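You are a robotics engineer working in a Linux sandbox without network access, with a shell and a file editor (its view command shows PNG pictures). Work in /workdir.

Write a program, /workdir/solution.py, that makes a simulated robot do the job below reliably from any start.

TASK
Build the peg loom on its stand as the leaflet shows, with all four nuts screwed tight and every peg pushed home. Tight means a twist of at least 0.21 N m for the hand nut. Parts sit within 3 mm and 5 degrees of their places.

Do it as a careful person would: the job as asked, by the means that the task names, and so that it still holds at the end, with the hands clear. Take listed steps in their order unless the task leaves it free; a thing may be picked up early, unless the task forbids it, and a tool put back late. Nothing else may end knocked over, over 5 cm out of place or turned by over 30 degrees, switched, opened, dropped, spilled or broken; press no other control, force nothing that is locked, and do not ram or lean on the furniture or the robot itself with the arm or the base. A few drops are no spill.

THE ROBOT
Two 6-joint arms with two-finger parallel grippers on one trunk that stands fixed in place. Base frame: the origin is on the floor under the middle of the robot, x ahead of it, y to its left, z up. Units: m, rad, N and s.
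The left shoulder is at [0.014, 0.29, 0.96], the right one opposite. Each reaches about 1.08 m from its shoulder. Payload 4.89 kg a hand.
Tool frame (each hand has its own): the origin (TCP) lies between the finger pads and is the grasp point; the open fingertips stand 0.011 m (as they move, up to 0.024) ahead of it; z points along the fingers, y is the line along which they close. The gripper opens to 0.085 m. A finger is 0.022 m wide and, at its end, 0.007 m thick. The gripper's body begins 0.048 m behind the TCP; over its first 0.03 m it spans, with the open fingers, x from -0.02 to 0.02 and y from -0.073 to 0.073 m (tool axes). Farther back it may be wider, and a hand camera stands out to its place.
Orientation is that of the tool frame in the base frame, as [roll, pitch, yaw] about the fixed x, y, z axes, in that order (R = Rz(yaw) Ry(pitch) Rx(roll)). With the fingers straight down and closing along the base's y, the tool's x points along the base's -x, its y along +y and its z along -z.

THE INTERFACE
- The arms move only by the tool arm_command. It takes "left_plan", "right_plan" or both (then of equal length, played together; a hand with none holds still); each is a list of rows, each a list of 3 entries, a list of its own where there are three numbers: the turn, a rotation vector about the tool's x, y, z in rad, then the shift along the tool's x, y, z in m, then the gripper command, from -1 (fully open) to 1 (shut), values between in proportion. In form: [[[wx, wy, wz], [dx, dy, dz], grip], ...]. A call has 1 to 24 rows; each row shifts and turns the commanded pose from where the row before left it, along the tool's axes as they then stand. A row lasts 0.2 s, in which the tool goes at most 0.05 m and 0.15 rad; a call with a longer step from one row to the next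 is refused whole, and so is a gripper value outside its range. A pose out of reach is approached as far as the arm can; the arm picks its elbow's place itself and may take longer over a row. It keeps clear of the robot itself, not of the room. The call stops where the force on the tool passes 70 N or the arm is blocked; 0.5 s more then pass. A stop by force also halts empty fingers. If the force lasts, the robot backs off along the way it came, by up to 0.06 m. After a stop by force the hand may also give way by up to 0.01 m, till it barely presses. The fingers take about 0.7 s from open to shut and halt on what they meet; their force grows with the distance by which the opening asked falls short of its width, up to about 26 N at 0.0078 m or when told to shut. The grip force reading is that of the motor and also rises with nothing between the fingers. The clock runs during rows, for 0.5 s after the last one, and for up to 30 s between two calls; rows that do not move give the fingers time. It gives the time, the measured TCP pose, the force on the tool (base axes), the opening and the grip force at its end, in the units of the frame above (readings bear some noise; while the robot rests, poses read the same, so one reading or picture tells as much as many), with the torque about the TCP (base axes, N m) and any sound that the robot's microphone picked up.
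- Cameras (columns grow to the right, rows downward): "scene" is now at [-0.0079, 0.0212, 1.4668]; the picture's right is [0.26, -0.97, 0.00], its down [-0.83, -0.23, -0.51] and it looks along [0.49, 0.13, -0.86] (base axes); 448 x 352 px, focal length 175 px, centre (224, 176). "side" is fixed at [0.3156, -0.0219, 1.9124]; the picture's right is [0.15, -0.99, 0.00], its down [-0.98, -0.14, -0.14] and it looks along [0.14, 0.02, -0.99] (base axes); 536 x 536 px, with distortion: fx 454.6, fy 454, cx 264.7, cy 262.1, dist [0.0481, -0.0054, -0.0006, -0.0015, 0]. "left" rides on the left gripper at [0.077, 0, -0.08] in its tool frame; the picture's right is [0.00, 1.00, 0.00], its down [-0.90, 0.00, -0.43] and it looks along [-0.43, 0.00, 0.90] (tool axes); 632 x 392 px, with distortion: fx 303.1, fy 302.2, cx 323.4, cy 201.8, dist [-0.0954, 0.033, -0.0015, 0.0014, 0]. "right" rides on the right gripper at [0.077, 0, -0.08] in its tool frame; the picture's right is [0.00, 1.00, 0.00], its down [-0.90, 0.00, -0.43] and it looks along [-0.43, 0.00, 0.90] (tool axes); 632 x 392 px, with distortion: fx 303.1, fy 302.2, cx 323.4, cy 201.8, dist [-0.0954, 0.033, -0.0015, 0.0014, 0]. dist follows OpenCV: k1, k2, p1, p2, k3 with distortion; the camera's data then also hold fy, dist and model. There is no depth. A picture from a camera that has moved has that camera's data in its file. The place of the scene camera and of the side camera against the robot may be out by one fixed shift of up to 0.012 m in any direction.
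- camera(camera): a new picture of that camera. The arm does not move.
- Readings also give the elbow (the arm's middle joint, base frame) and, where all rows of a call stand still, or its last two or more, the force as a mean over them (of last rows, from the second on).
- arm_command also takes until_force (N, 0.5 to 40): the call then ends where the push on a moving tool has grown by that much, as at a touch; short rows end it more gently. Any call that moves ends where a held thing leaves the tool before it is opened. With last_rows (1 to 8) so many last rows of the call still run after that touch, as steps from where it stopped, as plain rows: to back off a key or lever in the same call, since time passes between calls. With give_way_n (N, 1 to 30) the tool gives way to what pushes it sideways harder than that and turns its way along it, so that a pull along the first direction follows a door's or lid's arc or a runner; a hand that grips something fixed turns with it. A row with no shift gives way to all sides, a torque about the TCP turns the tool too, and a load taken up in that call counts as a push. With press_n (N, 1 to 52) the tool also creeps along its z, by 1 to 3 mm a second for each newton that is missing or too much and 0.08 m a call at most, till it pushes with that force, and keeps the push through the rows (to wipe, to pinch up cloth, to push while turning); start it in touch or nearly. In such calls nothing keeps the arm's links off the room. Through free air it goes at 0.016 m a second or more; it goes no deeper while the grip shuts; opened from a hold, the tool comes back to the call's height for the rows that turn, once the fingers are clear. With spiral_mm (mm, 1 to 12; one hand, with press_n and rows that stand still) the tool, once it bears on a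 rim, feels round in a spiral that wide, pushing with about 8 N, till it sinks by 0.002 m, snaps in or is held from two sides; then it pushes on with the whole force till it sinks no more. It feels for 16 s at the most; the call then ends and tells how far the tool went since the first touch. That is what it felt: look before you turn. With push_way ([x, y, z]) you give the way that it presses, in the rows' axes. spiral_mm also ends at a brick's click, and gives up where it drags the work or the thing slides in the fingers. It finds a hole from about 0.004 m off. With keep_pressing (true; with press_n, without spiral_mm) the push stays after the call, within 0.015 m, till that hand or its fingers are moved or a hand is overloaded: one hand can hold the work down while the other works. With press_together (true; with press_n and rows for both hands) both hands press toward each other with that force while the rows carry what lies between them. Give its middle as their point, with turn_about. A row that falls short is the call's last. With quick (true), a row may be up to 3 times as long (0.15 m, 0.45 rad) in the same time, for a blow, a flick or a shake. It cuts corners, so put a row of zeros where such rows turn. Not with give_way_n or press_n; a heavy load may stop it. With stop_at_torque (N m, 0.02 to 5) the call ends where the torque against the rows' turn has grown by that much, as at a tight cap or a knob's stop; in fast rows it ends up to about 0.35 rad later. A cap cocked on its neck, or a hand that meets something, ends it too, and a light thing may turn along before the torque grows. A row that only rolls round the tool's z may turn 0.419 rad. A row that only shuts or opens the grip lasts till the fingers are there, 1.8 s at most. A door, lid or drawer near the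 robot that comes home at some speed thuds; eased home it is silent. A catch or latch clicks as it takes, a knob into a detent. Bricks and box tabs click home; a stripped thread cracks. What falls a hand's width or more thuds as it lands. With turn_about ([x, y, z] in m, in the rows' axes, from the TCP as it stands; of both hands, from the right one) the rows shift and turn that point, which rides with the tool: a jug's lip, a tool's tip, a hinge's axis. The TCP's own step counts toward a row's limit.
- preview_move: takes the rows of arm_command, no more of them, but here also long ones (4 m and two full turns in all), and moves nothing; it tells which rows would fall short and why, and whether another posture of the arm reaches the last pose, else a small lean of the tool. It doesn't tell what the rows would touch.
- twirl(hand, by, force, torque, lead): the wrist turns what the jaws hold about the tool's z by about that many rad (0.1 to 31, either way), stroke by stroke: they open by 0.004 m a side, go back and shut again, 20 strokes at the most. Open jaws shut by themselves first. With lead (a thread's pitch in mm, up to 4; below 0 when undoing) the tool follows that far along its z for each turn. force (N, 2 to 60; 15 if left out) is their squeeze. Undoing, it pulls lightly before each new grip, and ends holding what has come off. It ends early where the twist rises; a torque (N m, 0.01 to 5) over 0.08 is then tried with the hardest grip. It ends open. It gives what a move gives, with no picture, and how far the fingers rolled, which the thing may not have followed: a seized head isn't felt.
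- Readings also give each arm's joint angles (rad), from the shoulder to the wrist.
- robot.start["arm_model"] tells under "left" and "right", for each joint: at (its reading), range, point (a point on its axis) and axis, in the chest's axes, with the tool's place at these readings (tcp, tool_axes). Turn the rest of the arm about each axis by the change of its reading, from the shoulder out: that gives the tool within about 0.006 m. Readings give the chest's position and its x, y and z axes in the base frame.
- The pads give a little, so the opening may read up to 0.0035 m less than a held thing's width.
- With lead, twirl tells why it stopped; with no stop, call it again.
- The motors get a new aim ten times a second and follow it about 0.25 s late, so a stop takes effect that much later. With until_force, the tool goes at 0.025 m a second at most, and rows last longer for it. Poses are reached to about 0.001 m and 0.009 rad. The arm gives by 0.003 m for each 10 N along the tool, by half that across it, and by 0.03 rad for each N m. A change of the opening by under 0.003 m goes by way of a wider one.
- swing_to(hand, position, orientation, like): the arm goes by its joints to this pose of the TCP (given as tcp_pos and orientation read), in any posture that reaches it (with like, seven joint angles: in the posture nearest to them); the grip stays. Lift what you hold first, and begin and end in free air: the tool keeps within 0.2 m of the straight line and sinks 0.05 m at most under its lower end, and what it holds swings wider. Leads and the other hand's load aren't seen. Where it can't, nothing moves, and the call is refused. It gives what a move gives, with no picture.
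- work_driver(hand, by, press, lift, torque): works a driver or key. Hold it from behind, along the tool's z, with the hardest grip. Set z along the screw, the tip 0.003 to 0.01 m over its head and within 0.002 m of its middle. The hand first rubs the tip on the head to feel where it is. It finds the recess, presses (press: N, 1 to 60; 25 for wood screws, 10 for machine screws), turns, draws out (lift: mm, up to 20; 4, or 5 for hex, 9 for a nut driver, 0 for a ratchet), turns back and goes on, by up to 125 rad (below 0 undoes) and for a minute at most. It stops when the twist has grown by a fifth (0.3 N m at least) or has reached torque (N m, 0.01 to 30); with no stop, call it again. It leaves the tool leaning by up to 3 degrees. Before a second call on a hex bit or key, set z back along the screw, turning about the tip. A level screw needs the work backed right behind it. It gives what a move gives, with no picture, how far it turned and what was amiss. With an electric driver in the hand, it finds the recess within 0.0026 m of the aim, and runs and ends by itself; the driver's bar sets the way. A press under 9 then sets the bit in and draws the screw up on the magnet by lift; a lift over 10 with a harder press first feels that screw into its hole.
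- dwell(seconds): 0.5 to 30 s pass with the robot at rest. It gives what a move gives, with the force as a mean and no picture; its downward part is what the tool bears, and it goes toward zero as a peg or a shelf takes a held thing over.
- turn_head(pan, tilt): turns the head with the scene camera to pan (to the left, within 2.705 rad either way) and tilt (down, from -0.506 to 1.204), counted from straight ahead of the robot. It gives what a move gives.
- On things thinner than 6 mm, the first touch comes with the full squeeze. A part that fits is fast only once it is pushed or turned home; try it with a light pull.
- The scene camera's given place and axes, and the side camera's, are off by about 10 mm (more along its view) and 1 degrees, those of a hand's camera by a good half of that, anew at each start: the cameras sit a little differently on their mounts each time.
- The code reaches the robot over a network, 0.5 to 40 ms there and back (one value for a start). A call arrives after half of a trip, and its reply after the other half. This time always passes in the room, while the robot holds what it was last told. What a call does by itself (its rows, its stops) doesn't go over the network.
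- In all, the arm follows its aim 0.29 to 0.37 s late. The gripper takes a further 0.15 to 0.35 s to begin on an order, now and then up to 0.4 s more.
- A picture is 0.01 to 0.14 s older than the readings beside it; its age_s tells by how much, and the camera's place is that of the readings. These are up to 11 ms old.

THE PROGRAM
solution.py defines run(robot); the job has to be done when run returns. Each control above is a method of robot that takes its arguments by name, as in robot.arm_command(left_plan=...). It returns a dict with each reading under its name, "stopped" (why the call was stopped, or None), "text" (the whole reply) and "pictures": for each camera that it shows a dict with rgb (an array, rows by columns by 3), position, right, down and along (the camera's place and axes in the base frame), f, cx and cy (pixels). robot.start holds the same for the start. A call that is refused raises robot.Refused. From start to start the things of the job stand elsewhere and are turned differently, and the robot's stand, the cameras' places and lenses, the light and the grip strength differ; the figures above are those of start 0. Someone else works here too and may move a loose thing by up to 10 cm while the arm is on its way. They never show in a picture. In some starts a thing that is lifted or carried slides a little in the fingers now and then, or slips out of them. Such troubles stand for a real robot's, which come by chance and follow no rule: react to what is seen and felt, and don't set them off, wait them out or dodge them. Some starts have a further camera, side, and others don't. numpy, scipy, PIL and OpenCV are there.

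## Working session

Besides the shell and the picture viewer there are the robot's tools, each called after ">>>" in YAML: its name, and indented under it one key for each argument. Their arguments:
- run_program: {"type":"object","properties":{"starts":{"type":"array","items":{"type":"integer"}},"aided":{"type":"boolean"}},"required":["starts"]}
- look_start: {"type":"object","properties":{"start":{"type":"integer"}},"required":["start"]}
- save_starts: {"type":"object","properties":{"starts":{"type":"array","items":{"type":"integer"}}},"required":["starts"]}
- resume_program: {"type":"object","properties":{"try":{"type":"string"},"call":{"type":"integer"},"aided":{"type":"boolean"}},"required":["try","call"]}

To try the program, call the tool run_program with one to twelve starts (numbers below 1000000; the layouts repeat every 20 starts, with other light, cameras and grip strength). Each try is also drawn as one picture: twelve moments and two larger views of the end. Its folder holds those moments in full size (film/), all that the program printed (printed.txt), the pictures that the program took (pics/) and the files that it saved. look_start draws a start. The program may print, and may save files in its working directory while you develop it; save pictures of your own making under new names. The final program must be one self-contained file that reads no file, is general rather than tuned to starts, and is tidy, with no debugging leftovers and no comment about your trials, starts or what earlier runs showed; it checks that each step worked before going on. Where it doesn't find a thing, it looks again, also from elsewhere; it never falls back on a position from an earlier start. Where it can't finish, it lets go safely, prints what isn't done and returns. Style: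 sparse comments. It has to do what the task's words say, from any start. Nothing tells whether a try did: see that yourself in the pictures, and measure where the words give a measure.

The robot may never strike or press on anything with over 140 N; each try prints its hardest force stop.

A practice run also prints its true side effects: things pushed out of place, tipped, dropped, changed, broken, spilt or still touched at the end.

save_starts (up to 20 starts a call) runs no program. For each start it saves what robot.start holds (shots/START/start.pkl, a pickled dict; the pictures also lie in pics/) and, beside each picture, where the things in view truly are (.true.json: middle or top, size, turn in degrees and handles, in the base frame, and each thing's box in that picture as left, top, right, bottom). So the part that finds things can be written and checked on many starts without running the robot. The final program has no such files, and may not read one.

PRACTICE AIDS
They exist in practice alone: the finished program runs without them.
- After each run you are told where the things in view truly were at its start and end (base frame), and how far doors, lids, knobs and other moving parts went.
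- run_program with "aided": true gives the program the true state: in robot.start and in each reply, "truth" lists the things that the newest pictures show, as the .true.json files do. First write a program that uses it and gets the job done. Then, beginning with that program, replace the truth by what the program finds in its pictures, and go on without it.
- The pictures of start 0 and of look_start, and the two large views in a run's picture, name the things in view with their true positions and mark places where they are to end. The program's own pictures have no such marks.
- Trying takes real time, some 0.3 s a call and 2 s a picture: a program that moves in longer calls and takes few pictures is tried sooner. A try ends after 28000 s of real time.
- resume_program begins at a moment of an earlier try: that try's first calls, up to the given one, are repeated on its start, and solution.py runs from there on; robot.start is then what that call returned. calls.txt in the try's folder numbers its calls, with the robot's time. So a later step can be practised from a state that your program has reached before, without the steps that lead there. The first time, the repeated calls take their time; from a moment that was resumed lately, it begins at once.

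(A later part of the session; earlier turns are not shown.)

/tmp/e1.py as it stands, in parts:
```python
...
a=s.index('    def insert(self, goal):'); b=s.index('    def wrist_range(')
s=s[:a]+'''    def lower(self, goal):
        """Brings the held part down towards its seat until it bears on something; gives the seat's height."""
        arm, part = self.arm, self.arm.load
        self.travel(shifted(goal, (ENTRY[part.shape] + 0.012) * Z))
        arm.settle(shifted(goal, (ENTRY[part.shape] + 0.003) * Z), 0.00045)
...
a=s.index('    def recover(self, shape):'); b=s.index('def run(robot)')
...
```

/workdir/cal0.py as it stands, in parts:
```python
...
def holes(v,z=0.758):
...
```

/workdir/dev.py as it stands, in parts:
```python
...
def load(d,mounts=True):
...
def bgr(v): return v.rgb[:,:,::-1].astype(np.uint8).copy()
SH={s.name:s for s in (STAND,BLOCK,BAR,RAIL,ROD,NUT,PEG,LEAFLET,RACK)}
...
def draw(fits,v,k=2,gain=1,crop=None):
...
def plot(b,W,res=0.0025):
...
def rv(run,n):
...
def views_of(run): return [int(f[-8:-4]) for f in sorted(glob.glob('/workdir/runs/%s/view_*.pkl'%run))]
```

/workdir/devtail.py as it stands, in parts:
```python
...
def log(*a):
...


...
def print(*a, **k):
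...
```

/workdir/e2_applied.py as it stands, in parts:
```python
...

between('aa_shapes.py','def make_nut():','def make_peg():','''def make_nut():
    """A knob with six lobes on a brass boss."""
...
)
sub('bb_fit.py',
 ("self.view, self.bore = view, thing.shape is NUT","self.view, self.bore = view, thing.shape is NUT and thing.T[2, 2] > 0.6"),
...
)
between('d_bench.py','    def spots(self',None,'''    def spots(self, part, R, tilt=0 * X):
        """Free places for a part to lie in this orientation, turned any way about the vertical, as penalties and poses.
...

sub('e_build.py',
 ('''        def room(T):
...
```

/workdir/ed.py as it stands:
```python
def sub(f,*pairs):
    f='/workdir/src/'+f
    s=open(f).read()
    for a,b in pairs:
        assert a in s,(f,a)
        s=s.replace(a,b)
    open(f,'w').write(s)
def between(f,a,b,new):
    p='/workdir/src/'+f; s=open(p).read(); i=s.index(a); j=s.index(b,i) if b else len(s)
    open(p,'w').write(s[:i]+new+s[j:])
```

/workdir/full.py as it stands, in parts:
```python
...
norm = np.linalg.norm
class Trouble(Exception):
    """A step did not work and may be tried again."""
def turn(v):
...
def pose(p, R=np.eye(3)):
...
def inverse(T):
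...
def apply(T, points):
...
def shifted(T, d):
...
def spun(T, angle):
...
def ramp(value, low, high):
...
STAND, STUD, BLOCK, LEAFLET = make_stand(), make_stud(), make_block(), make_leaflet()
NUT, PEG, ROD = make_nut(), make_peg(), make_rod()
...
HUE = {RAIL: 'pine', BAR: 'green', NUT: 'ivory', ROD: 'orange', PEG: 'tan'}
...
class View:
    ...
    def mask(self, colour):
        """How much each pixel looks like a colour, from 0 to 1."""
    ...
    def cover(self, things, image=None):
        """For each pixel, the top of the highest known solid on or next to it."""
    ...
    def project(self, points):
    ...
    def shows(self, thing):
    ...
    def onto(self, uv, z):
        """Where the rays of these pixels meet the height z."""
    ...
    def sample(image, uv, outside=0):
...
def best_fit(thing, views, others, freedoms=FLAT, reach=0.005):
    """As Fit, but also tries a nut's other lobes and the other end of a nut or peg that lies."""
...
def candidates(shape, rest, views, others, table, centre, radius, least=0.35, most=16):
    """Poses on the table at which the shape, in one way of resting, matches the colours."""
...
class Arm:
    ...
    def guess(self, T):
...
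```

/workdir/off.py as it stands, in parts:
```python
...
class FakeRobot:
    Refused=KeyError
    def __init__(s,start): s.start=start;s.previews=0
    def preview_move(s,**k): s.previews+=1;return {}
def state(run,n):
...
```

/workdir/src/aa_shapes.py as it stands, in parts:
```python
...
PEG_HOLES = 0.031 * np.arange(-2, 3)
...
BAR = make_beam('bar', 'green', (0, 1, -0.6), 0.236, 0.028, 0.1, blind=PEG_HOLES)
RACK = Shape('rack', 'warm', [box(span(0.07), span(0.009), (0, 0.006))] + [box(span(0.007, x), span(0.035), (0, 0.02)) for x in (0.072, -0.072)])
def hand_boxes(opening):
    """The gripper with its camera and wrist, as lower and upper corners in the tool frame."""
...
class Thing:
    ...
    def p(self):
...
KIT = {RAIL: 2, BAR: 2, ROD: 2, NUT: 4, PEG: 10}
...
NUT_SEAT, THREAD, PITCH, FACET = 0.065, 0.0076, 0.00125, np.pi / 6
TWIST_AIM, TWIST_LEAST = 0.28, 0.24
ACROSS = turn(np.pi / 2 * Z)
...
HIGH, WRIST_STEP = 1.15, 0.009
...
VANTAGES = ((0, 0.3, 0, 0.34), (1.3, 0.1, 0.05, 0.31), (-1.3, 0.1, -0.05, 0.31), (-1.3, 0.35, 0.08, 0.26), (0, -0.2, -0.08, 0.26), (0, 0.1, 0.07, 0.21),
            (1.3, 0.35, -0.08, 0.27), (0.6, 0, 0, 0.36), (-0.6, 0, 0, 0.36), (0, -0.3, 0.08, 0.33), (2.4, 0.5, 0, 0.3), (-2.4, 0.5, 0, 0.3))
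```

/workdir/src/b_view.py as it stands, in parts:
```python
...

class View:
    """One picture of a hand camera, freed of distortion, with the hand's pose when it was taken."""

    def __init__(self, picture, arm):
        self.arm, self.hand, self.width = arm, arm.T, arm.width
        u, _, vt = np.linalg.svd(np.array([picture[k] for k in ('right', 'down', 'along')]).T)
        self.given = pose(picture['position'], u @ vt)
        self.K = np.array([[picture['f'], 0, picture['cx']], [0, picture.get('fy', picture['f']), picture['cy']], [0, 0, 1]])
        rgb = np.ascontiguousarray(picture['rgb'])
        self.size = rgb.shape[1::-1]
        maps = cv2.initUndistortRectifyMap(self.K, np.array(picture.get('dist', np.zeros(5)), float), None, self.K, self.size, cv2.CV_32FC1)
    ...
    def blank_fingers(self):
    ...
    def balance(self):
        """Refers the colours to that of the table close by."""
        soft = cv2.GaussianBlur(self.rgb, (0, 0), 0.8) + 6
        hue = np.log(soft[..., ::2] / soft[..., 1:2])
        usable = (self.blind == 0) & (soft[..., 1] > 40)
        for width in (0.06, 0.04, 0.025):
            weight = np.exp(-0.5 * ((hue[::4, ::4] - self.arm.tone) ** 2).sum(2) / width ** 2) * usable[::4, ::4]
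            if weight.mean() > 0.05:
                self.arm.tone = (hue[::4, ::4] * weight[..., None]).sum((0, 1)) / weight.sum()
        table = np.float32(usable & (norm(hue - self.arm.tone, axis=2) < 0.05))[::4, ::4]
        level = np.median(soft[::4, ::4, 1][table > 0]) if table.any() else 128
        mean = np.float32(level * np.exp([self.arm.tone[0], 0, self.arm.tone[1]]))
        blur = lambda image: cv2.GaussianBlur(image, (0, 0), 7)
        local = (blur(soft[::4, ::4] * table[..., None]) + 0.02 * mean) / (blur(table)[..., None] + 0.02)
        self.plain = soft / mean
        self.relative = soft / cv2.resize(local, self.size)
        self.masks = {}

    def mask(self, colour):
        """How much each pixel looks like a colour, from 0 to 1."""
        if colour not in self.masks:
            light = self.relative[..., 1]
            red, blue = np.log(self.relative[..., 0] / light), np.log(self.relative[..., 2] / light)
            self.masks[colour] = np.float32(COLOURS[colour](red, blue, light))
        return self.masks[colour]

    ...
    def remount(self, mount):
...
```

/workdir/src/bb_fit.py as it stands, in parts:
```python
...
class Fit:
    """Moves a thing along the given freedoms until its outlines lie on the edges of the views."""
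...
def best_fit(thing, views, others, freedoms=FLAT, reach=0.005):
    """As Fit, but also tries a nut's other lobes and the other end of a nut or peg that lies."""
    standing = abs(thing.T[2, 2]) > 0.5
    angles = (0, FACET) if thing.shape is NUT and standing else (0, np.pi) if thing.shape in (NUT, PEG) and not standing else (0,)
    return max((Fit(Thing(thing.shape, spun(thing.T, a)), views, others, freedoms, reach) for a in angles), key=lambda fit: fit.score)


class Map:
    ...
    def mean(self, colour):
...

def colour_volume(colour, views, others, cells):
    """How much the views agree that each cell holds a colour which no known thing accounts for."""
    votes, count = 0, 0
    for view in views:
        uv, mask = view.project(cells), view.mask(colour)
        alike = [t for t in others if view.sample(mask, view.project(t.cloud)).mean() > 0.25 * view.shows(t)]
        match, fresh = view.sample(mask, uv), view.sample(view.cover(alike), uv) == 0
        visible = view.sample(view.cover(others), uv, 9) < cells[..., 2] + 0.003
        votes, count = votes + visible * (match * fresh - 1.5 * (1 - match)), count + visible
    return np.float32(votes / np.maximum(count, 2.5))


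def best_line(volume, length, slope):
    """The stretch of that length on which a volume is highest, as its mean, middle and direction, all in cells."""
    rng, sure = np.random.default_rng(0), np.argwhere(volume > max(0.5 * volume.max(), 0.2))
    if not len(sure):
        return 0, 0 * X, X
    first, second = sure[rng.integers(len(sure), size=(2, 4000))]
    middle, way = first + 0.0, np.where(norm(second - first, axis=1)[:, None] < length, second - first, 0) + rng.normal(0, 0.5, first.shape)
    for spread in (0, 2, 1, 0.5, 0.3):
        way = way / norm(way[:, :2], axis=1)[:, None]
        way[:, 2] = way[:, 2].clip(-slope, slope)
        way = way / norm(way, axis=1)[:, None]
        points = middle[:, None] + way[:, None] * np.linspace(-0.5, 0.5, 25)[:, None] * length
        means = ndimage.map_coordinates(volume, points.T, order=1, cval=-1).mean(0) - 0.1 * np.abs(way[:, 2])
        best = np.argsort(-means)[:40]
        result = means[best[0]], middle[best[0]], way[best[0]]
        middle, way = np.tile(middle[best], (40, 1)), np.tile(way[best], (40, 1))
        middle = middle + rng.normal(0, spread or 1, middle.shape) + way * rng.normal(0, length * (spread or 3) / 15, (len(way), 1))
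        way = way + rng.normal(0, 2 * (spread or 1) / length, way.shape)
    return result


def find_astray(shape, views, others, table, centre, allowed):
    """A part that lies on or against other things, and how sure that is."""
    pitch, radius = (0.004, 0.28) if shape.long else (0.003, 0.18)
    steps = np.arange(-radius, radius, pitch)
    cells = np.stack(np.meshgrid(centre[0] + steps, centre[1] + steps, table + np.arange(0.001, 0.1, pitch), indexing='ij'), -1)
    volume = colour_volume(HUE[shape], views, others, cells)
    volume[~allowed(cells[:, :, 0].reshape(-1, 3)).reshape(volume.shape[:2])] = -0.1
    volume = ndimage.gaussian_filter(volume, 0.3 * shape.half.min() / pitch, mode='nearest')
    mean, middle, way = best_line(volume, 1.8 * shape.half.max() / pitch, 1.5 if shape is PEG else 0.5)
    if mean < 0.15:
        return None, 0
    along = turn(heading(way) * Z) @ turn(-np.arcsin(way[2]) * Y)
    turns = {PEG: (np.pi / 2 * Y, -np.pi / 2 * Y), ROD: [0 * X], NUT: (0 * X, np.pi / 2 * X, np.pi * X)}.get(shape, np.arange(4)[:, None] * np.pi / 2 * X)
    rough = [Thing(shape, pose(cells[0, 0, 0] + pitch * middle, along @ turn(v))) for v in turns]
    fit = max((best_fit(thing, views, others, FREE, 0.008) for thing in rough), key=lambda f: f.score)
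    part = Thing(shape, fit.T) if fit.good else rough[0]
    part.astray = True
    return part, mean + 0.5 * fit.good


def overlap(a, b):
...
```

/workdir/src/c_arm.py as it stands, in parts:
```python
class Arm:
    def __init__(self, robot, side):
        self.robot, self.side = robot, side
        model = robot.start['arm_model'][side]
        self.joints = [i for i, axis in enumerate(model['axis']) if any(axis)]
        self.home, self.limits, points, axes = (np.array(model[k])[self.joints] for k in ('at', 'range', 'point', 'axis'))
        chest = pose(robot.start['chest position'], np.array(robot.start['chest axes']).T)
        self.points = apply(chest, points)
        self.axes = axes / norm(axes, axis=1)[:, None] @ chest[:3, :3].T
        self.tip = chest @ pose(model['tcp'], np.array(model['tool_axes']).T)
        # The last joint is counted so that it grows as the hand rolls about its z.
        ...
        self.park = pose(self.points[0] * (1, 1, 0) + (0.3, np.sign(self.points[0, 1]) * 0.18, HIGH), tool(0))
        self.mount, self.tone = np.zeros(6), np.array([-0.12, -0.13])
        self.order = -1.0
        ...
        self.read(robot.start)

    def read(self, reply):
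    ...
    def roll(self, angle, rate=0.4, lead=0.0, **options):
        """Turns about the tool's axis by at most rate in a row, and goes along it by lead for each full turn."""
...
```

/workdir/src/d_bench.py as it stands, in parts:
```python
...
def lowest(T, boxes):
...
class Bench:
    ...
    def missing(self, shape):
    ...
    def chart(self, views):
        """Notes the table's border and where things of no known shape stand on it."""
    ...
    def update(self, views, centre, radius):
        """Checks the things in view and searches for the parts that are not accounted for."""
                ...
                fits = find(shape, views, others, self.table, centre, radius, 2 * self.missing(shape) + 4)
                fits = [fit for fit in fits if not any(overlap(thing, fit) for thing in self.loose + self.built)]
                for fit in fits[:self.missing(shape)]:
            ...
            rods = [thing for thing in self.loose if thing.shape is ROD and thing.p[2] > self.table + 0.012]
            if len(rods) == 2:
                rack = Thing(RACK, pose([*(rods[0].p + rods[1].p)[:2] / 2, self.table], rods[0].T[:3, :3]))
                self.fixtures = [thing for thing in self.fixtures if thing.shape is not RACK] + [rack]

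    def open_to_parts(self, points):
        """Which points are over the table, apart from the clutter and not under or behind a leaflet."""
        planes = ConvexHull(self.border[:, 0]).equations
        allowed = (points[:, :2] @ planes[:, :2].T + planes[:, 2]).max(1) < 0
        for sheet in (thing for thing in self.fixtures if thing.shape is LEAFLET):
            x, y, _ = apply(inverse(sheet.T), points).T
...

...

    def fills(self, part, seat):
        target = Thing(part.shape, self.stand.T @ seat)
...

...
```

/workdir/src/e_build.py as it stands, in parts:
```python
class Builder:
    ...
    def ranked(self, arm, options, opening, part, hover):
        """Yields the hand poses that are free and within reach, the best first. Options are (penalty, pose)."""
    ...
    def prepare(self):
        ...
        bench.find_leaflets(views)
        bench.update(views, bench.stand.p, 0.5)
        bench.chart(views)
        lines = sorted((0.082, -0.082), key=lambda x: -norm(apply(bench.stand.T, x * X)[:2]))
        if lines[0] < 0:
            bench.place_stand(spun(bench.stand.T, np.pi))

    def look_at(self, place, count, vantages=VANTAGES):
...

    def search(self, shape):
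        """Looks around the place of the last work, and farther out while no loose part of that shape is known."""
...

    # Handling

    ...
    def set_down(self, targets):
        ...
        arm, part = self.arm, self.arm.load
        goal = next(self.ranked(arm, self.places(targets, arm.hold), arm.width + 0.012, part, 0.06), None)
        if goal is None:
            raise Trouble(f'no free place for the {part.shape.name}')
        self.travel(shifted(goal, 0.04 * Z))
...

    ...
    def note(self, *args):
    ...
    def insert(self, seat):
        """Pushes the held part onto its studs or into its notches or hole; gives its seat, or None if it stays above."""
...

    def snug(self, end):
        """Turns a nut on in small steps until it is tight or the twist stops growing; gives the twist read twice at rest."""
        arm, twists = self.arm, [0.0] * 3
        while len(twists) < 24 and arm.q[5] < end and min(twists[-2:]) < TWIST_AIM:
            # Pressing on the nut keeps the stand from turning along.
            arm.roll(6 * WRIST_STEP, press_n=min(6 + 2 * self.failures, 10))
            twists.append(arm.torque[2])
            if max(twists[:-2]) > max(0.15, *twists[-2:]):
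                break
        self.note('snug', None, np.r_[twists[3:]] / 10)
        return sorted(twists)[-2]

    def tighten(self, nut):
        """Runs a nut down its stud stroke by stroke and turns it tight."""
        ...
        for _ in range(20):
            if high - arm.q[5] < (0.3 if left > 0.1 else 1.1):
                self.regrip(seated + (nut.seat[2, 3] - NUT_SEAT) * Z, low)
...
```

```bash
cd /workdir && cat > t21.py <<'E'
from dev import *
import json
def mode(rgb):
    soft=cv2.GaussianBlur(rgb.astype(np.float32),(0,0),0.8)+6
    hue=np.log(soft[...,::2]/soft[...,1:2])[::4,::4][soft[::4,::4,1]>40]
    H,e0,e1=np.histogram2d(*hue.T,bins=60,range=[(-0.6,0.6)]*2)
    H=ndimage.uniform_filter(H,3)*9/len(hue)
    pk=np.argwhere((H==ndimage.maximum_filter(H,5))&(H>0.02))
    return sorted([(round(float(e0[i]+e1[j]+0.02),2),round(float(e0[i]+0.01),2),round(float(e1[j]+0.01),2),round(float(H[i,j]),2)) for i,j in pk])
for d in sorted(glob.glob('shots/1??'))+['shots/3']:
    S=pickle.load(open(d+'/start.pkl','rb'))
    print(d[6:],*[mode(S['pictures'][s]['rgb'])[:3] for s in('left','right')])
E
python t21.py | tr -d ' ' | sed 's/\]\[/] [/'
```

```text
100[(-0.52,-0.51,-0.01,0.02),(-0.26,-0.09,-0.17,0.42),(-0.02,0.07,-0.09,0.24)] [(-0.26,-0.11,-0.15,0.19),(0.0,0.07,-0.07,0.31),(0.02,0.21,-0.19,0.2)]
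101[(-0.24,-0.13,-0.11,0.44),(-0.04,0.03,-0.07,0.15),(0.04,0.23,-0.19,0.04)] [(-0.28,-0.15,-0.13,0.22),(-0.04,0.03,-0.07,0.28),(-0.02,0.29,-0.31,0.02)]
102[(-0.24,-0.09,-0.15,0.33),(-0.02,0.05,-0.07,0.23),(0.06,0.29,-0.23,0.03)] [(-0.24,-0.09,-0.15,0.19),(-0.02,0.07,-0.09,0.39),(0.0,0.21,-0.21,0.08)]
103[(-0.26,-0.17,-0.09,0.36),(-0.02,0.01,-0.03,0.27),(0.08,0.17,-0.09,0.03)] [(-0.28,-0.19,-0.09,0.21),(-0.04,-0.01,-0.03,0.45),(0.02,0.11,-0.09,0.1)]
104[(-0.26,-0.13,-0.13,0.34),(-0.02,0.03,-0.05,0.34),(0.02,0.29,-0.27,0.02)] [(-0.24,-0.11,-0.13,0.15),(0.0,0.05,-0.05,0.39),(0.04,0.19,-0.15,0.14)]
105[(-0.28,-0.17,-0.11,0.4),(-0.06,-0.01,-0.05,0.43)] [(-0.4,-0.41,0.01,0.02),(-0.26,-0.15,-0.11,0.17),(-0.04,0.01,-0.05,0.38)]
106[(-0.56,-0.17,-0.39,0.02),(-0.22,-0.07,-0.15,0.46),(-0.02,0.05,-0.07,0.23)] [(-0.22,-0.09,-0.13,0.17),(0.0,0.05,-0.05,0.38),(0.02,0.21,-0.19,0.18)]
107[(-0.24,-0.09,-0.15,0.38),(-0.04,0.03,-0.07,0.49)] [(-0.52,-0.51,-0.01,0.03),(-0.5,-0.51,0.01,0.03),(-0.24,-0.09,-0.15,0.21)]
108[(-0.2,-0.11,-0.09,0.34),(0.0,0.03,-0.03,0.49)] [(-0.26,-0.11,-0.15,0.16),(0.0,0.07,-0.07,0.49),(0.02,0.19,-0.17,0.13)]
109[(-0.28,-0.07,-0.21,0.45),(-0.04,0.09,-0.13,0.35)] [(-0.28,-0.09,-0.19,0.19),(-0.04,0.07,-0.11,0.39),(-0.02,0.21,-0.23,0.13)]
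110[(-0.26,-0.15,-0.11,0.42),(-0.04,0.01,-0.05,0.22),(0.0,0.21,-0.21,0.03)] [(-0.26,-0.11,-0.15,0.22),(-0.02,0.07,-0.09,0.38),(0.0,0.21,-0.21,0.14)]
111[(-0.64,-0.17,-0.47,0.02),(-0.28,-0.07,-0.21,0.44),(-0.04,0.07,-0.11,0.14)] [(-0.3,-0.11,-0.19,0.24),(-0.06,0.03,-0.09,0.3),(-0.04,0.19,-0.23,0.16)]
112[(-0.62,-0.23,-0.39,0.03),(-0.24,-0.11,-0.13,0.41),(-0.02,0.05,-0.07,0.27)] [(-0.26,-0.13,-0.13,0.19),(0.0,0.05,-0.05,0.46),(0.0,0.17,-0.17,0.14)]
113[(-0.2,-0.11,-0.09,0.34),(0.02,0.05,-0.03,0.43)] [(-0.32,-0.37,0.05,0.02),(-0.18,-0.11,-0.07,0.21),(0.04,0.05,-0.01,0.35)]
114[(-0.62,-0.21,-0.41,0.02),(-0.26,-0.11,-0.15,0.38),(-0.04,0.03,-0.07,0.2)] [(-0.24,-0.07,-0.17,0.18),(0.0,0.09,-0.09,0.34),(0.04,0.23,-0.19,0.12)]
115[(-0.26,-0.09,-0.17,0.24),(-0.02,0.05,-0.07,0.09),(0.04,0.21,-0.17,0.21)] [(-0.26,-0.11,-0.15,0.28),(-0.02,0.05,-0.07,0.37),(0.0,0.35,-0.35,0.02)]
116[(-0.3,-0.13,-0.17,0.38),(-0.08,0.05,-0.13,0.35)] [(-0.46,-0.43,-0.03,0.03),(-0.28,-0.09,-0.19,0.2),(-0.04,0.07,-0.11,0.32)]
117[(-0.24,-0.11,-0.13,0.27),(-0.02,0.03,-0.05,0.08),(0.02,0.19,-0.17,0.23)] [(-0.26,-0.11,-0.15,0.28),(-0.02,0.05,-0.07,0.35),(0.0,0.31,-0.31,0.02)]
118[(-0.26,-0.17,-0.09,0.42),(-0.02,-0.01,-0.01,0.29),(0.02,0.25,-0.23,0.03)] [(-0.28,-0.17,-0.11,0.2),(-0.02,0.01,-0.03,0.33),(0.0,0.15,-0.15,0.19)]
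119[(-0.6,-0.21,-0.39,0.03),(-0.24,-0.11,-0.13,0.44),(0.0,0.05,-0.05,0.23)] [(-0.28,-0.15,-0.13,0.26),(-0.04,0.01,-0.05,0.39),(0.0,0.15,-0.15,0.13)]
3[(-0.14,0.03,-0.17,0.37),(-0.04,0.05,-0.09,0.08),(0.06,0.19,-0.13,0.08)] [(-0.36,-0.35,-0.01,0.02),(-0.24,-0.09,-0.15,0.21),(-0.02,0.09,-0.11,0.26)]
```

```bash
cd /workdir && rm -rf src_bak2 && cp -r src src_bak2 && cat > /tmp/e3.py <<'E'
import sys; sys.path.insert(0,'/workdir')
from ed import sub,between
sub('b_view.py',
 ('''

class View:''','''

def table_tone(rgb):
    """The table's colour for a camera: the greenest of those that fill a good part of its picture."""
    soft = cv2.GaussianBlur(np.float32(rgb), (0, 0), 0.8)[::4, ::4] + 6
    hue = np.log(soft[..., ::2] / soft[..., 1:2])[soft[..., 1] > 40]
    counts, red, blue = np.histogram2d(*hue.T, bins=60, range=[(-0.6, 0.6)] * 2)
    share = ndimage.uniform_filter(counts, 3)
    i, j = min(np.argwhere((share == ndimage.maximum_filter(share, 5)) & (share > 0.15 * share.max())), key=sum)
    return np.array([red[i], blue[j]]) + 0.01


class View:'''),
 ("        self.masks = {}\n","        self.clipped, self.masks = soft[..., 0] > 256, {}\n"),
 ("            self.masks[colour] =","            red = np.where(self.clipped, np.maximum(red, np.maximum(blue, 0.12)), red)\n            self.masks[colour] ="),
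)
sub('c_arm.py',("np.zeros(6), np.array([-0.12, -0.13])","np.zeros(6), table_tone(robot.start['pictures'][side]['rgb'])"))
sub('bb_fit.py',
 ('''    """As Fit, but also tries a nut's other lobes and the other end of a nut or peg that lies."""''','''    """As Fit, but also tries a nut's other lobes, the other end of a nut or peg that lies, and a bar's next holes."""'''),
 ('''    return max((Fit(Thing(thing.shape, spun(thing.T, a)), views, others, freedoms, reach) for a in angles), key=lambda fit: fit.score)
''','''    fits = [Fit(Thing(thing.shape, spun(thing.T, a)), views, others, freedoms, reach) for a in angles]
    if thing.shape is BAR and fits[0].marks < 0.85:
        fits += [Fit(Thing(BAR, fits[0].T @ pose(x * X)), views, others, freedoms, 0.005) for x in PEG_HOLES[1::2]]
    return max(fits, key=lambda fit: fit.score + 0.03 * (fit is fits[0] and thing.shape is BAR))
'''),
)
sub('d_bench.py',
 ("fits = [fit for fit in fits if not any(overlap(thing, fit) for thing in self.loose + self.built)]",
  "fits = [fit for fit in fits if self.on_table(fit.p[None])[0] and not any(overlap(thing, fit) for thing in self.loose + self.built)]"),
 ('''            if len(rods) == 2:
''','''            if len(rods) == 2 and abs(rods[0].axis @ rods[1].axis) > 0.99 and norm(rods[0].p - rods[1].p) < 0.06:
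'''),
 ('''    def open_to_parts(self, points):
        """Which points are over the table, apart from the clutter and not under or behind a leaflet."""
        planes = ConvexHull(self.border[:, 0]).equations
        allowed = (points[:, :2] @ planes[:, :2].T + planes[:, 2]).max(1) < 0
''','''    def on_table(self, points):
        planes = ConvexHull(self.border[:, 0]).equations
        return (points[:, :2] @ planes[:, :2].T + planes[:, 2]).max(1) < 0.003

    def open_to_parts(self, points):
        """Which points are over the table, apart from the clutter and not under or behind a leaflet."""
        allowed = self.on_table(points)
'''),
)
sub('e_build.py',
 ('''        bench.update(views, bench.stand.p, 0.5)
''','''        bench.chart(views)
        bench.update(views, bench.stand.p, 0.5)
'''),
)
between('e_build.py','    def snug(self','    def tighten(self','''    def snug(self, end):
        """Turns a nut on in small steps until it is tight or the twist has long stopped growing; gives the twist it bore."""
        arm, twists, borne = self.arm, [0.0] * 2, []
        while len(borne) < 26 and arm.q[5] < end and max(borne, default=0) < TWIST_AIM and max(borne[:-9], default=0) < 0.17:
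            # Pressing on the nut keeps the stand from turning along.
            arm.roll(6 * WRIST_STEP, press_n=min(7 + self.failures, 10))
            twists.append(arm.torque[2])
            borne.append(np.mean(twists[-3:]))
        self.note('snug', None, np.r_[twists[2:]] / 10)
        return max(borne, default=0)

''')
sub('e_build.py',("(0.3 if left > 0.1 else 1.1)","(0.3 if left > 0.1 else 1.4)"))
sub('aa_shapes.py',("TWIST_AIM, TWIST_LEAST = 0.28, 0.24","TWIST_AIM, TWIST_LEAST = 0.3, 0.24"))
E
python /tmp/e3.py && python - <<'E'
s=open('/workdir/off.py').read()
s=s.replace("s.start=start;","s.start=dict(start,pictures={k:dict(rgb=np.full((40,40,3),99,np.uint8)) for k in('left','right')});")
open('/workdir/off.py','w').write(s)
E
cat > t22.py <<'E'
from off import *
# offline replay of the first survey: t22.py RUN...
for run in sys.argv[1:]:
    b=state(run,0);B=b.bench;n0=int(sorted(glob.glob('runs/%s/state_*.pkl'%run))[0][-8:-4])
    V=[]
    for n in views_of(run):
        if n<=n0:
            v=rv(run,n)[0];v.arm.mount=b.arms[v.arm.side=='right'].mount;v.remount(v.arm.mount);v.blank_fingers();V.append(v)
    was=len(B.loose)
    B.loose=[];B.fixtures=[t for t in B.fixtures if t.shape is not RACK];B.note=lambda *a:None
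    t=time.time();B.update(V,B.stand.p,0.5)
    print(run,was,{s.name:B.missing(s) for s in KIT if B.missing(s)},[t.shape.name for t in B.loose if not t.upright],'%.0fs'%(time.time()-t),[t.p for t in B.loose if t.shape is BAR])
E
python t22.py 034_start21 034_start55 034_start47 034_start22; sed -n 1,3p /dev/null; python - <<'E'
import sys;sys.path.insert(0,'/workdir')
from dev import *
r=np.array([table_tone(pickle.load(open(d+'/start.pkl','rb'))['pictures'][s]['rgb']) for d in glob.glob('/workdir/shots/*') for s in('left','right')])
print(r.min(0),r.max(0),np.sort(r.sum(1))[[0,1,2,-3,-2,-1]])
E
```

```text
034_start21 19 {'peg': 1} ['peg'] 67s [array([0.669 , 0.4232, 0.7488]), array([0.6077, 0.4993, 0.7488])]
034_start55 20 {} [] 50s [array([1.0172, 0.3244, 0.7486]), array([0.8797, 0.2364, 0.7486])]
034_start47 20 {} ['peg', 'peg'] 76s [array([0.5026, 0.634 , 0.749 ]), array([0.3226, 0.5063, 0.749 ])]
034_start22 20 {} [] 89s [array([0.4003, 0.5361, 0.7488]), array([0.4018, 0.4081, 0.7488])]
[-0.19 -0.21] [ 0.03 -0.07] [-0.3  -0.3  -0.3  -0.18 -0.18 -0.14]
```

```bash
cd /workdir && cat >> t22.py <<'E'
    print('   ',[(t.p*1000).round() for t in B.loose if not t.upright])
    cv2.imwrite('v/%s.png'%run,plot(B,V,0.0015))
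E
(python t22.py 034_start21 & python t22.py 034_start47; wait); python - <<'E'
import cv2,numpy as np
cv2.imwrite('/workdir/v/a.png',np.hstack([cv2.imread('/workdir/v/034_start%d.png'%k) for k in (21,47)]))
E
```

```text
034_start47 20 {} ['peg', 'peg'] 87s [array([0.5026, 0.634 , 0.749 ]), array([0.3226, 0.5063, 0.749 ])]
    [array([508., 123., 747.]), array([652., 404., 747.])]
034_start21 19 {'peg': 1} ['peg'] 91s [array([0.669 , 0.4232, 0.7488]), array([0.6077, 0.4993, 0.7488])]
    [array([932., 343., 746.])]
```

View /workdir/v/a.png

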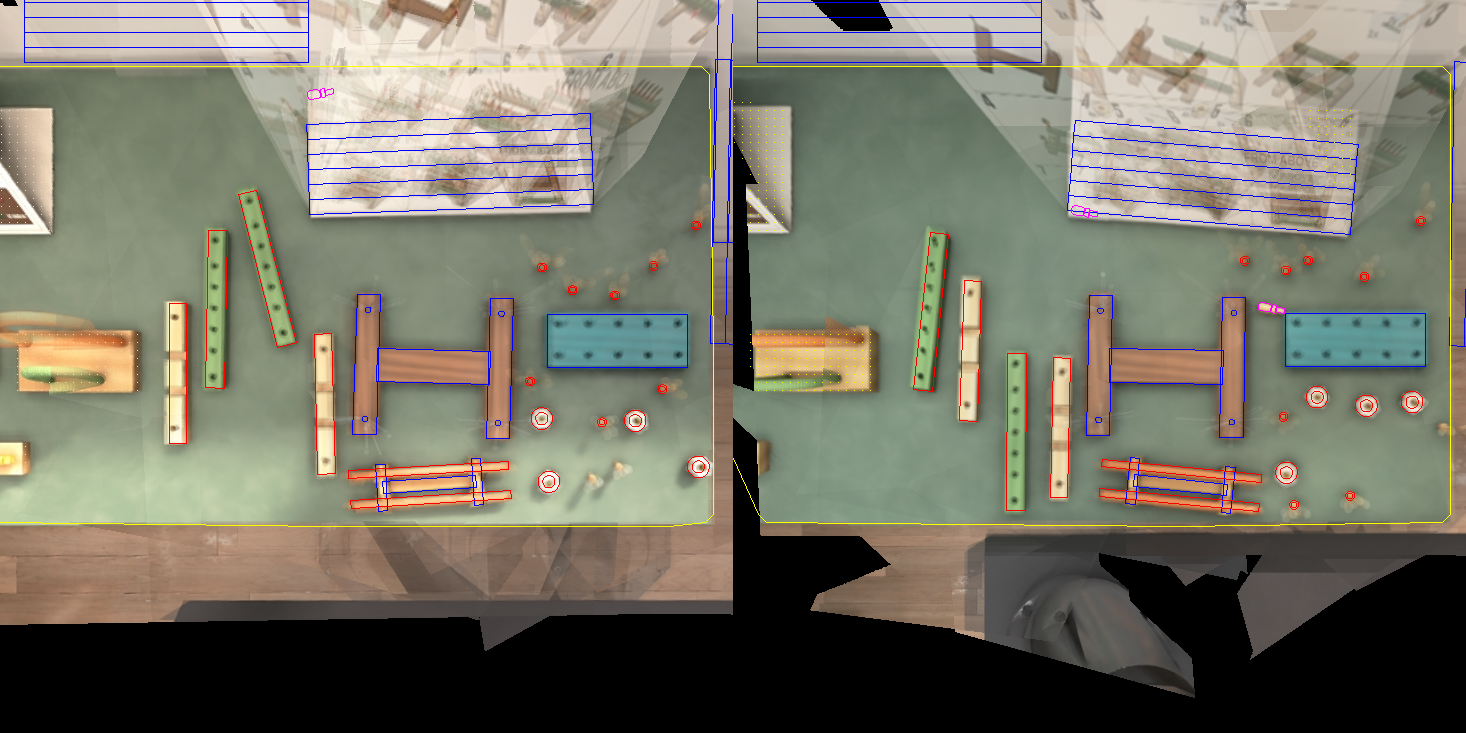

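```bash
cd /workdir && cat > t23.py <<'E'
from off import *
run='034_start21'
b=state(run,0);B=b.bench
V=[]
for n in views_of(run):
    if n<=45:
        v=rv(run,n)[0];v.arm.mount=b.arms[v.arm.side=='right'].mount;v.remount(v.arm.mount);v.blank_fingers();V.append(v)
rows=[]
for p in ([0.354,-0.064],[0.371,-0.104]):
    t=Thing(PEG,pose([*p,B.table+0.0195]))
    others=[o for o in B.things if norm(o.p-t.p)>0.01]
    print([(round(float(s),2),T[:2,3]) for s,T in candidates(PEG,PEG.rests[0],V,others,B.table,t.p,0.02,0.1)][:2])
    near=sorted((v for v in V if v.shows(t)>0.5),key=lambda v:norm(v.p-t.p))[:5]
    f=best_fit(t,near,others);print(f.quality,f.p,[e.hit.mean().round(2) for e in f.edges])
    rows.append(np.hstack([draw([f],v,5,crop=220) for v in near]))
    rows.append(np.hstack([cv2.getRectSubPix(cv2.resize((np.dstack([v.mask('table'),v.mask('tan'),v.mask('warm')])*255).astype(np.uint8),None,fx=5,fy=5),(220,220),tuple(map(float,v.project(f.p)*5))) for v in near]))
cv2.imwrite('v/a.png',np.vstack(rows))
E
python t23.py
```

```text
[(0.96, array([ 0.352, -0.064]))]
0.3828125 [ 0.3533 -0.0636  0.7593] [np.float64(0.38), np.float64(0.55), np.float64(0.32), np.float64(0.52), np.float64(0.0)]
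[(0.93, array([ 0.371, -0.104]))]
0.3508771929824561 [ 0.3711 -0.1031  0.7593] [np.float64(0.46), np.float64(0.5), np.float64(0.36), np.float64(0.0), np.float64(0.29)]
```

View /workdir/v/a.png

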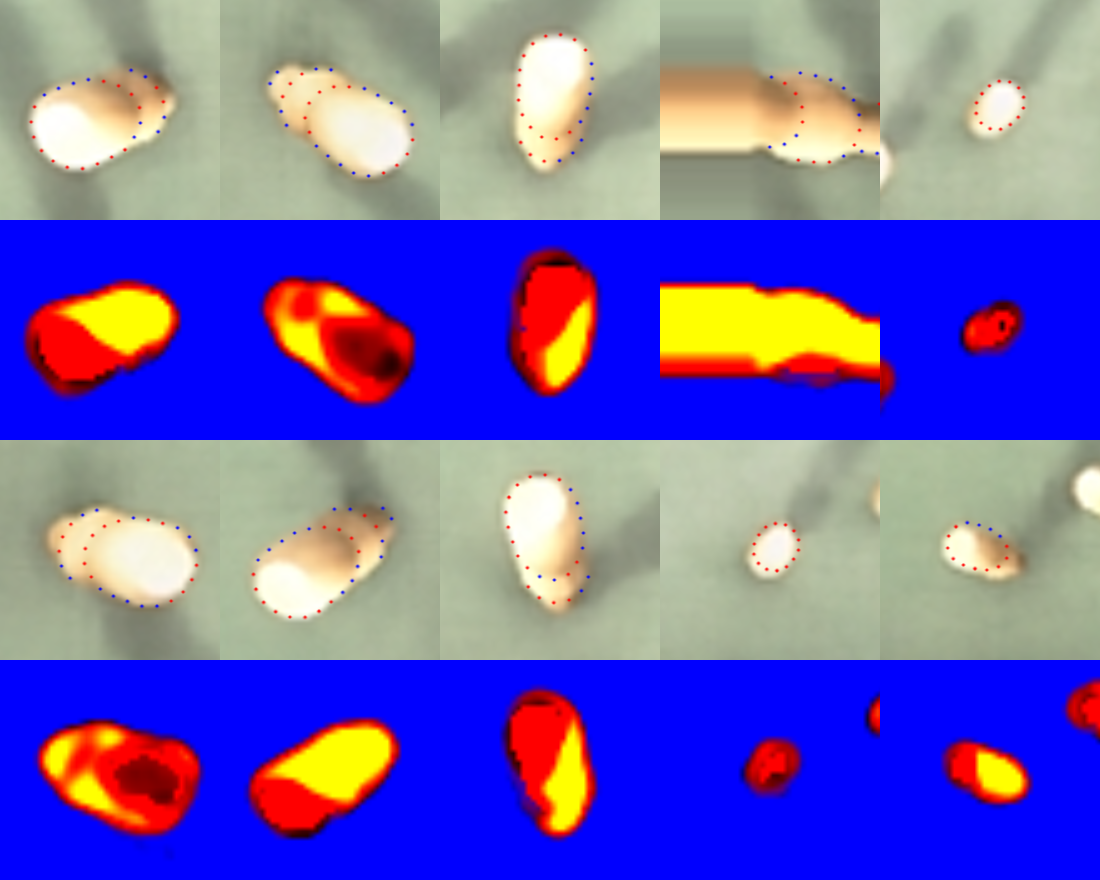

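```bash
cd /workdir && cat > /tmp/e4.py <<'E'
import sys; sys.path.insert(0,'/workdir')
from ed import sub,between
sub('b_view.py',
 ("        self.plain = soft / mean\n","""        # Wood that is overexposed turns white; it gets back some of its red.
        self.plain = soft / mean
        self.plain[..., 0] *= 1 + 0.25 * ramp(soft.min(2), 190, 250)
"""),
)
between('d_bench.py','    def on_table(self','    def fills(self','''    def open_to_parts(self, points):
        """Which points are over the table and not under or behind a leaflet."""
        planes = ConvexHull(self.border[:, 0]).equations
        allowed = (points[:, :2] @ planes[:, :2].T + planes[:, 2]).max(1) < 0.015
        for sheet in (thing for thing in self.fixtures if thing.shape is LEAFLET):
            x, y, _ = apply(inverse(sheet.T), points).T
            allowed &= (x < -0.002) | (x > 0.4) | (np.abs(y) > 0.225)
        return allowed

    def find_astray(self, shape, views, centre):
        allowed = lambda points: self.open_to_parts(points) & (cKDTree(self.clutter[:, :2]).query(points[:, :2])[0] > 0.02)
        return find_astray(shape, views, self.things, self.table, centre, allowed)

''')
sub('d_bench.py',("self.on_table(fit.p[None])[0]","self.open_to_parts(fit.p[None])[0]"))
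E
python /tmp/e4.py; python t23.py; cat > t24.py <<'E'
from off import *
# t24.py RUN statecall from to shape x y
run=sys.argv[1];b=state(run,int(sys.argv[2]));B=b.bench;shape=SH[sys.argv[5]]
ns=[n for n in views_of(run) if int(sys.argv[3])<=n<=int(sys.argv[4])]
R=[rv(run,n) for n in ns];V=[r[0] for r in R]
things=R[-1][1];B.note=lambda *a:None
B.stand=things[0];B.fixtures=things[1:];B.loose=[];B.built=[]
t=time.time();part,sure=B.find_astray(shape,V,np.array([float(sys.argv[6]),float(sys.argv[7]),0]))
print(ns,sure,part and part.p,part and part.T[:3,2],'%.1fs'%(time.time()-t))
ims=[]
for v in V:
    im=bgr(v);m=(v.mask(HUE[shape])*255).astype(np.uint8)
    for s in part.shape.solids if part else []: cv2.polylines(im,[cv2.convexHull(v.project(apply(part.T,s.corners)).round().astype(np.int32))],True,(0,0,255),1)
    ims.append(np.vstack([im,np.dstack([m]*3)]))
cv2.imwrite('v/a.png',cv2.resize(np.hstack(ims),None,fx=0.6,fy=0.6,interpolation=cv2.INTER_AREA))
E
python t24.py 034_start21 336 350 359 nut 0.563 0.0
```

```text
[(0.96, array([ 0.352, -0.064]))]
0.5625 [ 0.3537 -0.063   0.7593] [np.float64(0.85), np.float64(0.53), np.float64(0.76), np.float64(0.33), np.float64(0.36)]
[(0.93, array([ 0.371, -0.104]))]
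0.6052631578947368 [ 0.3717 -0.1027  0.7593] [np.float64(0.5), np.float64(0.72), np.float64(0.65), np.float64(0.5), np.float64(0.8)]
[351, 353, 355, 357, 359] 0.9831239635357891 [ 0.546  -0.0554  0.7671] [-0.0001  0.0097  1.    ] 3.6s
```

View /workdir/v/a.png

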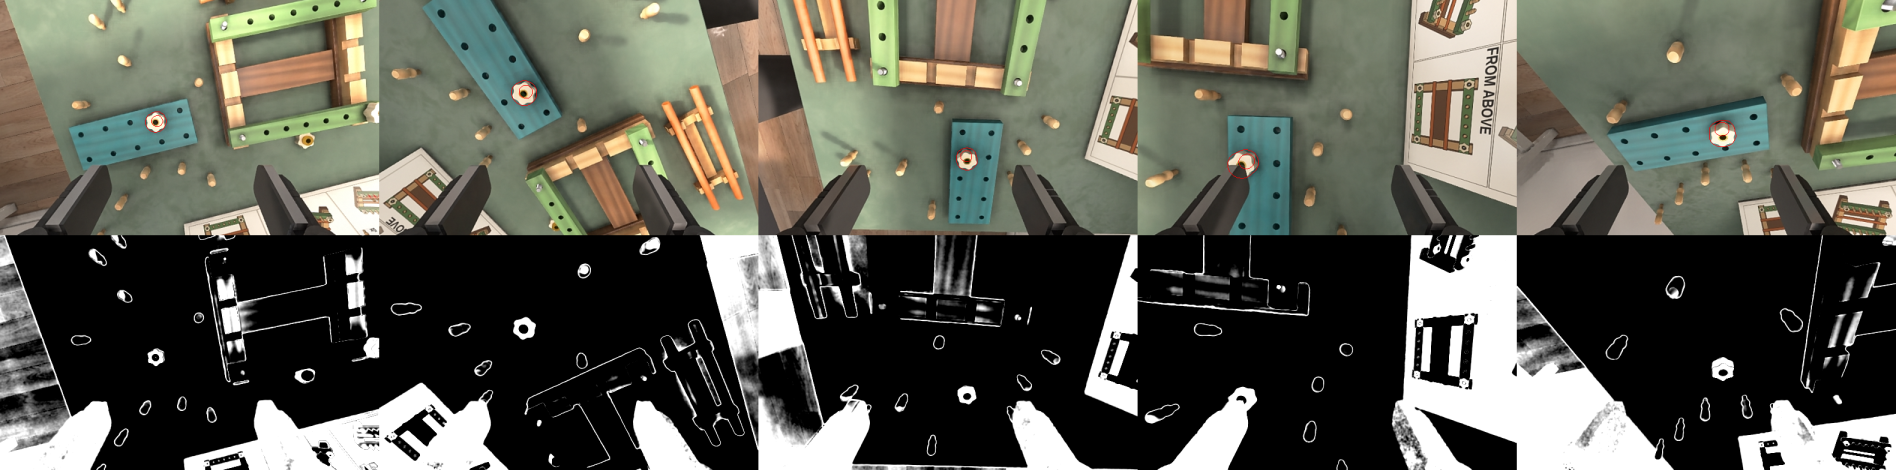

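```bash
cd /workdir && cat > t25.py <<'E'
from off import *
import re
# false alarms of find_astray on the logged searches
for run in sys.argv[1:]:
    L=open('runs/%s/log.txt'%run).read().split('\n');groups=[];cur=None
    for l in L:
        w=l.split()
        if len(w)<4 or not w[0].isdigit(): continue
        if w[3] in('search','audit') and (cur is None or cur): 
            if w[3]=='audit' and len(w)>4: cur=None;continue
            cur=[];groups.append(cur)
        elif w[3]=='look' and cur is not None and len(cur)<5: cur.append(int(w[0]))
        elif w[3] in('install','tighten','take','withdraw'): cur=None
    groups=[g for g in groups if len(g)>=3]
    for g in groups[::max(1,len(groups)//3)][:3]:
        b=state(run,g[0]);B=b.bench;V=[rv(run,n)[0] for n in g]
        nxt=[n for n in views_of(run) if n>g[2]]
        things=rv(run,nxt[0] if nxt else g[-1])[1];B.stand=things[0];B.fixtures=things[1:];B.loose=[];B.built=[]
        c=np.mean([v.onto(v.K[:2,2],B.table) for v in V],axis=0);out=[]
        for s in KIT:
            p,sure=B.find_astray(s,V,c)
            if p: out.append('%s%s %.2f %s'%(s.name,'(missing)'*(B.missing(s)>0 and sum(t.shape is s for t in things)<KIT[s]),sure,(p.p*1000).round().astype(int)))
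        print(run,g[0],len(g),' | '.join(out),flush=True)
E
(python t25.py 034_start21 034_start55 034_start0 034_start42 034_start47 034_start49 > /tmp/o1 & python t25.py 034_start5 034_start22 033_start46 033_start47 033_start49 033_start42 > /tmp/o2; wait); cat /tmp/o1 /tmp/o2
```

```text
034_start21 72 3 nut 0.80 [316 249 831]
034_start21 351 5 nut(missing) 0.99 [546 -55 767]
034_start21 483 5 
034_start55 152 5 bar(missing) 1.31 [660 101 790] | nut 0.25 [504 217 836] | peg 0.21 [839 276 827]
034_start55 179 3 nut 0.48 [613 365 803] | peg 0.34 [941 467 834]
034_start55 384 3 
034_start0 248 3 
034_start0 373 3 nut 0.44 [281 117 835] | peg 0.73 [299  18 775]
034_start42 91 3 rail 0.54 [176 430 805] | nut 0.99 [179 477 822] | peg 0.42 [362 628 833]
034_start42 523 3 
034_start47 210 3 rail 0.27 [399 699 795] | peg 0.77 [431 663 832]
034_start47 263 3 peg 0.87 [382  63 770]
034_start47 287 3 peg 0.38 [377  62 767]
034_start49 197 3 
034_start49 243 3 peg 0.88 [435  22 758]
034_start49 267 3 peg 0.39 [437  24 761]
034_start5 70 5 rail(missing) 1.25 [437 206 763] | nut 0.43 [388 189 768] | peg 0.71 [410 199 768]
034_start5 165 3 nut 0.96 [680 343 813] | peg 0.40 [499 656 835]
034_start5 277 3 bar 1.50 [377 291 749] | nut 0.80 [194 343 832] | peg 0.34 [271 200 748]
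034_start22 160 3 rail 0.50 [272 140 783] | rod 1.45 [341 194 778] | nut 0.80 [204 215 835] | peg 1.00 [279 194 744]
034_start22 178 3 rail 0.64 [267 162 744] | rod 1.24 [344 193 778] | nut 0.65 [170 138 744] | peg 1.00 [263 140 747]
034_start22 210 3 rail 0.53 [237 141 746] | rod(missing) 1.45 [452 201 782] | peg 1.00 [268 197 741]
033_start46 150 3 nut 0.95 [275  17 765] | peg 0.77 [345 -90 763]
033_start46 349 3 peg 0.23 [479 -68 771]
033_start46 535 3 nut 0.78 [281  97 770]
033_start47 271 3 nut 1.00 [180 -22 816] | peg 0.30 [367 -87 759]
033_start47 1036 3 nut 1.00 [178  20 804]
033_start47 1236 3 nut 1.00 [177  36 810]
033_start49 757 3 nut 0.77 [243 -24 836]
033_start49 890 3 nut 0.77 [245 -24 836]
033_start49 1048 3 nut 0.78 [245 -24 833]
033_start42 134 3 rail 0.20 [186 444 805] | nut 0.80 [198 512 833]
033_start42 221 3 nut 0.98 [177  62 759] | peg 0.32 [302 -16 759]
033_start42 283 3 nut 0.99 [177  70 756] | peg 0.32 [302 -17 757]
```

```bash
cd /workdir && cat > /tmp/e5.py <<'E'
import sys; sys.path.insert(0,'/workdir')
from ed import sub,between
between('bb_fit.py','def colour_volume(','def best_line(','''def colour_volume(colour, views, others, cells, table, allowed):
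    """How much the views agree that each cell holds a colour which neither a known thing nor the room accounts for."""
    votes, count = 0, 0
    for view in views:
        uv, mask = view.project(cells), view.mask(colour)
        alike = [t for t in others if t.shape is RACK and colour != 'orange' or view.sample(mask, view.project(t.cloud)).mean() > 0.25 * view.shows(t)]
        pixels = np.stack(np.meshgrid(*(np.arange(2, n, 4) for n in view.size)), -1)
        room = np.float32(~allowed(view.onto(pixels, table).reshape(-1, 3))).reshape(pixels.shape[:2])
        known = cv2.dilate(view.cover(alike) + cv2.resize(room, view.size), np.ones((5, 5)))
        match, fresh = view.sample(mask, uv), view.sample(known, uv) == 0
        visible = view.sample(view.cover(others), uv, 9) < cells[..., 2] + 0.003
        votes, count = votes + visible * (match * fresh - 1.5 * (1 - match)), count + visible
    return np.float32(votes / np.maximum(count, 2.5))


''')
sub('bb_fit.py',
 ('''    volume = colour_volume(HUE[shape], views, others, cells)
    volume[~allowed(cells[:, :, 0].reshape(-1, 3)).reshape(volume.shape[:2])] = -0.1
''','''    volume = colour_volume(HUE[shape], views, others, cells, table, allowed)
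    volume[~allowed(cells[:, :, 0].reshape(-1, 3)).reshape(volume.shape[:2])] = -0.1
    support = cKDTree(np.concatenate([thing.cloud for thing in others if thing.shape is not LEAFLET]))
    high = (cells[..., 2] > table + 0.035) & (volume > 0) & (not shape.long)
    volume[high] *= support.query(cells[high])[0] < 0.035
'''),
)
sub('d_bench.py',("(cKDTree(self.clutter[:, :2]).query(points[:, :2])[0] > 0.02)","(clutter.query(points[:, :2])[0] > 0.02)"),
 ("        allowed = lambda points:","        clutter = cKDTree(self.clutter[:, :2])\n        allowed = lambda points:"))
between('e_build.py','    def search(self','    # Handling','''    def spot_astray(self, shape, views, place):
        """Looks for a part that lies on or against something, then again from close by; gives it and how sure that is."""
        views = views + self.look_at(place, 2, VANTAGES[3:])
        part, sure = self.bench.find_astray(shape, views, place)
        self.note('astray?', None, [sure / 1000, *(part.p if part else ())])
        if part:
            views += self.look_at(part.p, 3, CLOSE_VANTAGES)
            self.bench.update(views[::-1], part.p, 0.06)
        return self.bench.find_astray(shape, views, part.p) if part and self.bench.missing(shape) > 0 else (None, 0)

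    def search(self, shape):
        """Looks around the place of the last work, and farther out while no loose part of that shape is known."""
        bench, guesses = self.bench, [(None, 0.4)]
        sweep = [bench.stand.p + turn(a * Z) @ (0.24 * X) for a in (1.6, -1.6, 3.1, -0.7, 0.7, -2.4, 2.4)]
        for i, place in enumerate([self.place, bench.stand.p] + sweep):
            views = self.look_at(place, 3)
            if views:
                bench.update(views, place, 0.28)
            if views and bench.missing(shape) > 0:
                guesses.append(self.spot_astray(shape, views, place))
                self.note('astray', None, [guesses[-1][1] / 1000, *(guesses[-1][0].p if guesses[-1][0] else ())])
                if guesses[-1][1] > 0.7:
                    break
            if bench.missing(shape) <= 0 or i > 0 and any(part.shape is shape for part in bench.loose):
                return
        part = max(guesses, key=lambda guess: guess[1])[0]
        if part:
            bench.loose.append(part)
        else:
            self.failures += 3

''')
open('/workdir/src/aa_shapes.py','a').write('''CLOSE_VANTAGES = [(yaw, pitch, 0, 0.22) for pitch in (0.1, -0.15, 0.4) for yaw in (-0.7, 0.8, 2.3, -2.2)]
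''')
sub('e_build.py',
 ('''        goal = next(self.ranked(arm, self.places(targets, arm.hold), arm.width + 0.012, part, 0.06), None)
        if goal is None:
            raise Trouble(f'no free place''','''        hand, places = hand_boxes(arm.width + 0.012), self.places(targets, arm.hold)
        lifts = [max(self.bench.table + 0.0015 - lowest(T, hand), 0) for _, T in places]
        places = [(penalty + 300 * lift, shifted(T, lift * Z)) for (penalty, T), lift in zip(places, lifts)]
        goal = next(self.ranked(arm, places, arm.width + 0.012, part, 0.06), None)
        if goal is None:
            raise Trouble(f'no free place'''),
)
E
python /tmp/e5.py; (python t25.py 034_start21 034_start55 034_start0 034_start42 034_start47 034_start49 > /tmp/o1 & python t25.py 034_start5 034_start22 033_start46 033_start47 033_start49 033_start42 > /tmp/o2; wait); cat /tmp/o1 /tmp/o2 | grep '\['
```

```text
034_start21 351 5 nut(missing) 0.97 [546 -55 767]
034_start55 152 5 bar(missing) 1.29 [660 101 790]
034_start0 373 3 peg 0.23 [300  14 771]
034_start42 91 3 nut 0.27 [182 318 758]
034_start47 263 3 peg 0.86 [382  62 771]
034_start47 287 3 peg 0.88 [380  64 772]
034_start49 243 3 peg 0.87 [435  21 758]
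034_start49 267 3 peg 0.89 [435  21 758]
034_start5 70 5 rail(missing) 1.24 [437 206 763] | nut 0.43 [387 188 766] | peg 0.69 [461 208 775]
034_start5 277 3 bar 1.50 [377 291 749] | nut 0.21 [525  91 771]
034_start22 160 3 rail 0.42 [275 140 784] | rod 1.45 [341 194 778] | peg 1.00 [280 196 743]
034_start22 178 3 rail 0.59 [270 158 742] | rod 1.21 [344 193 778] | nut 0.35 [378 199 783] | peg 1.00 [277 179 744]
034_start22 210 3 rail 0.51 [235 139 743] | rod(missing) 1.45 [452 201 782] | peg 1.00 [270 200 746]
033_start46 150 3 nut 0.60 [281  27 756] | peg 0.77 [345 -90 763]
033_start46 349 3 peg 0.23 [478 -69 771]
033_start46 535 3 nut 0.60 [281  84 755]
033_start47 271 3 nut 0.68 [177   9 744] | peg 0.30 [367 -87 759]
033_start47 1036 3 nut 0.72 [176  47 743]
033_start47 1236 3 nut 0.73 [174  44 743]
033_start49 757 3 nut 0.36 [224  15 742]
033_start49 890 3 nut 0.43 [224  16 741]
033_start49 1048 3 nut 0.36 [226  16 744]
033_start42 221 3 nut 0.40 [177  85 743] | peg 0.32 [302 -16 759]
033_start42 283 3 nut 0.44 [176  77 741] | peg 0.32 [302 -17 757]
```

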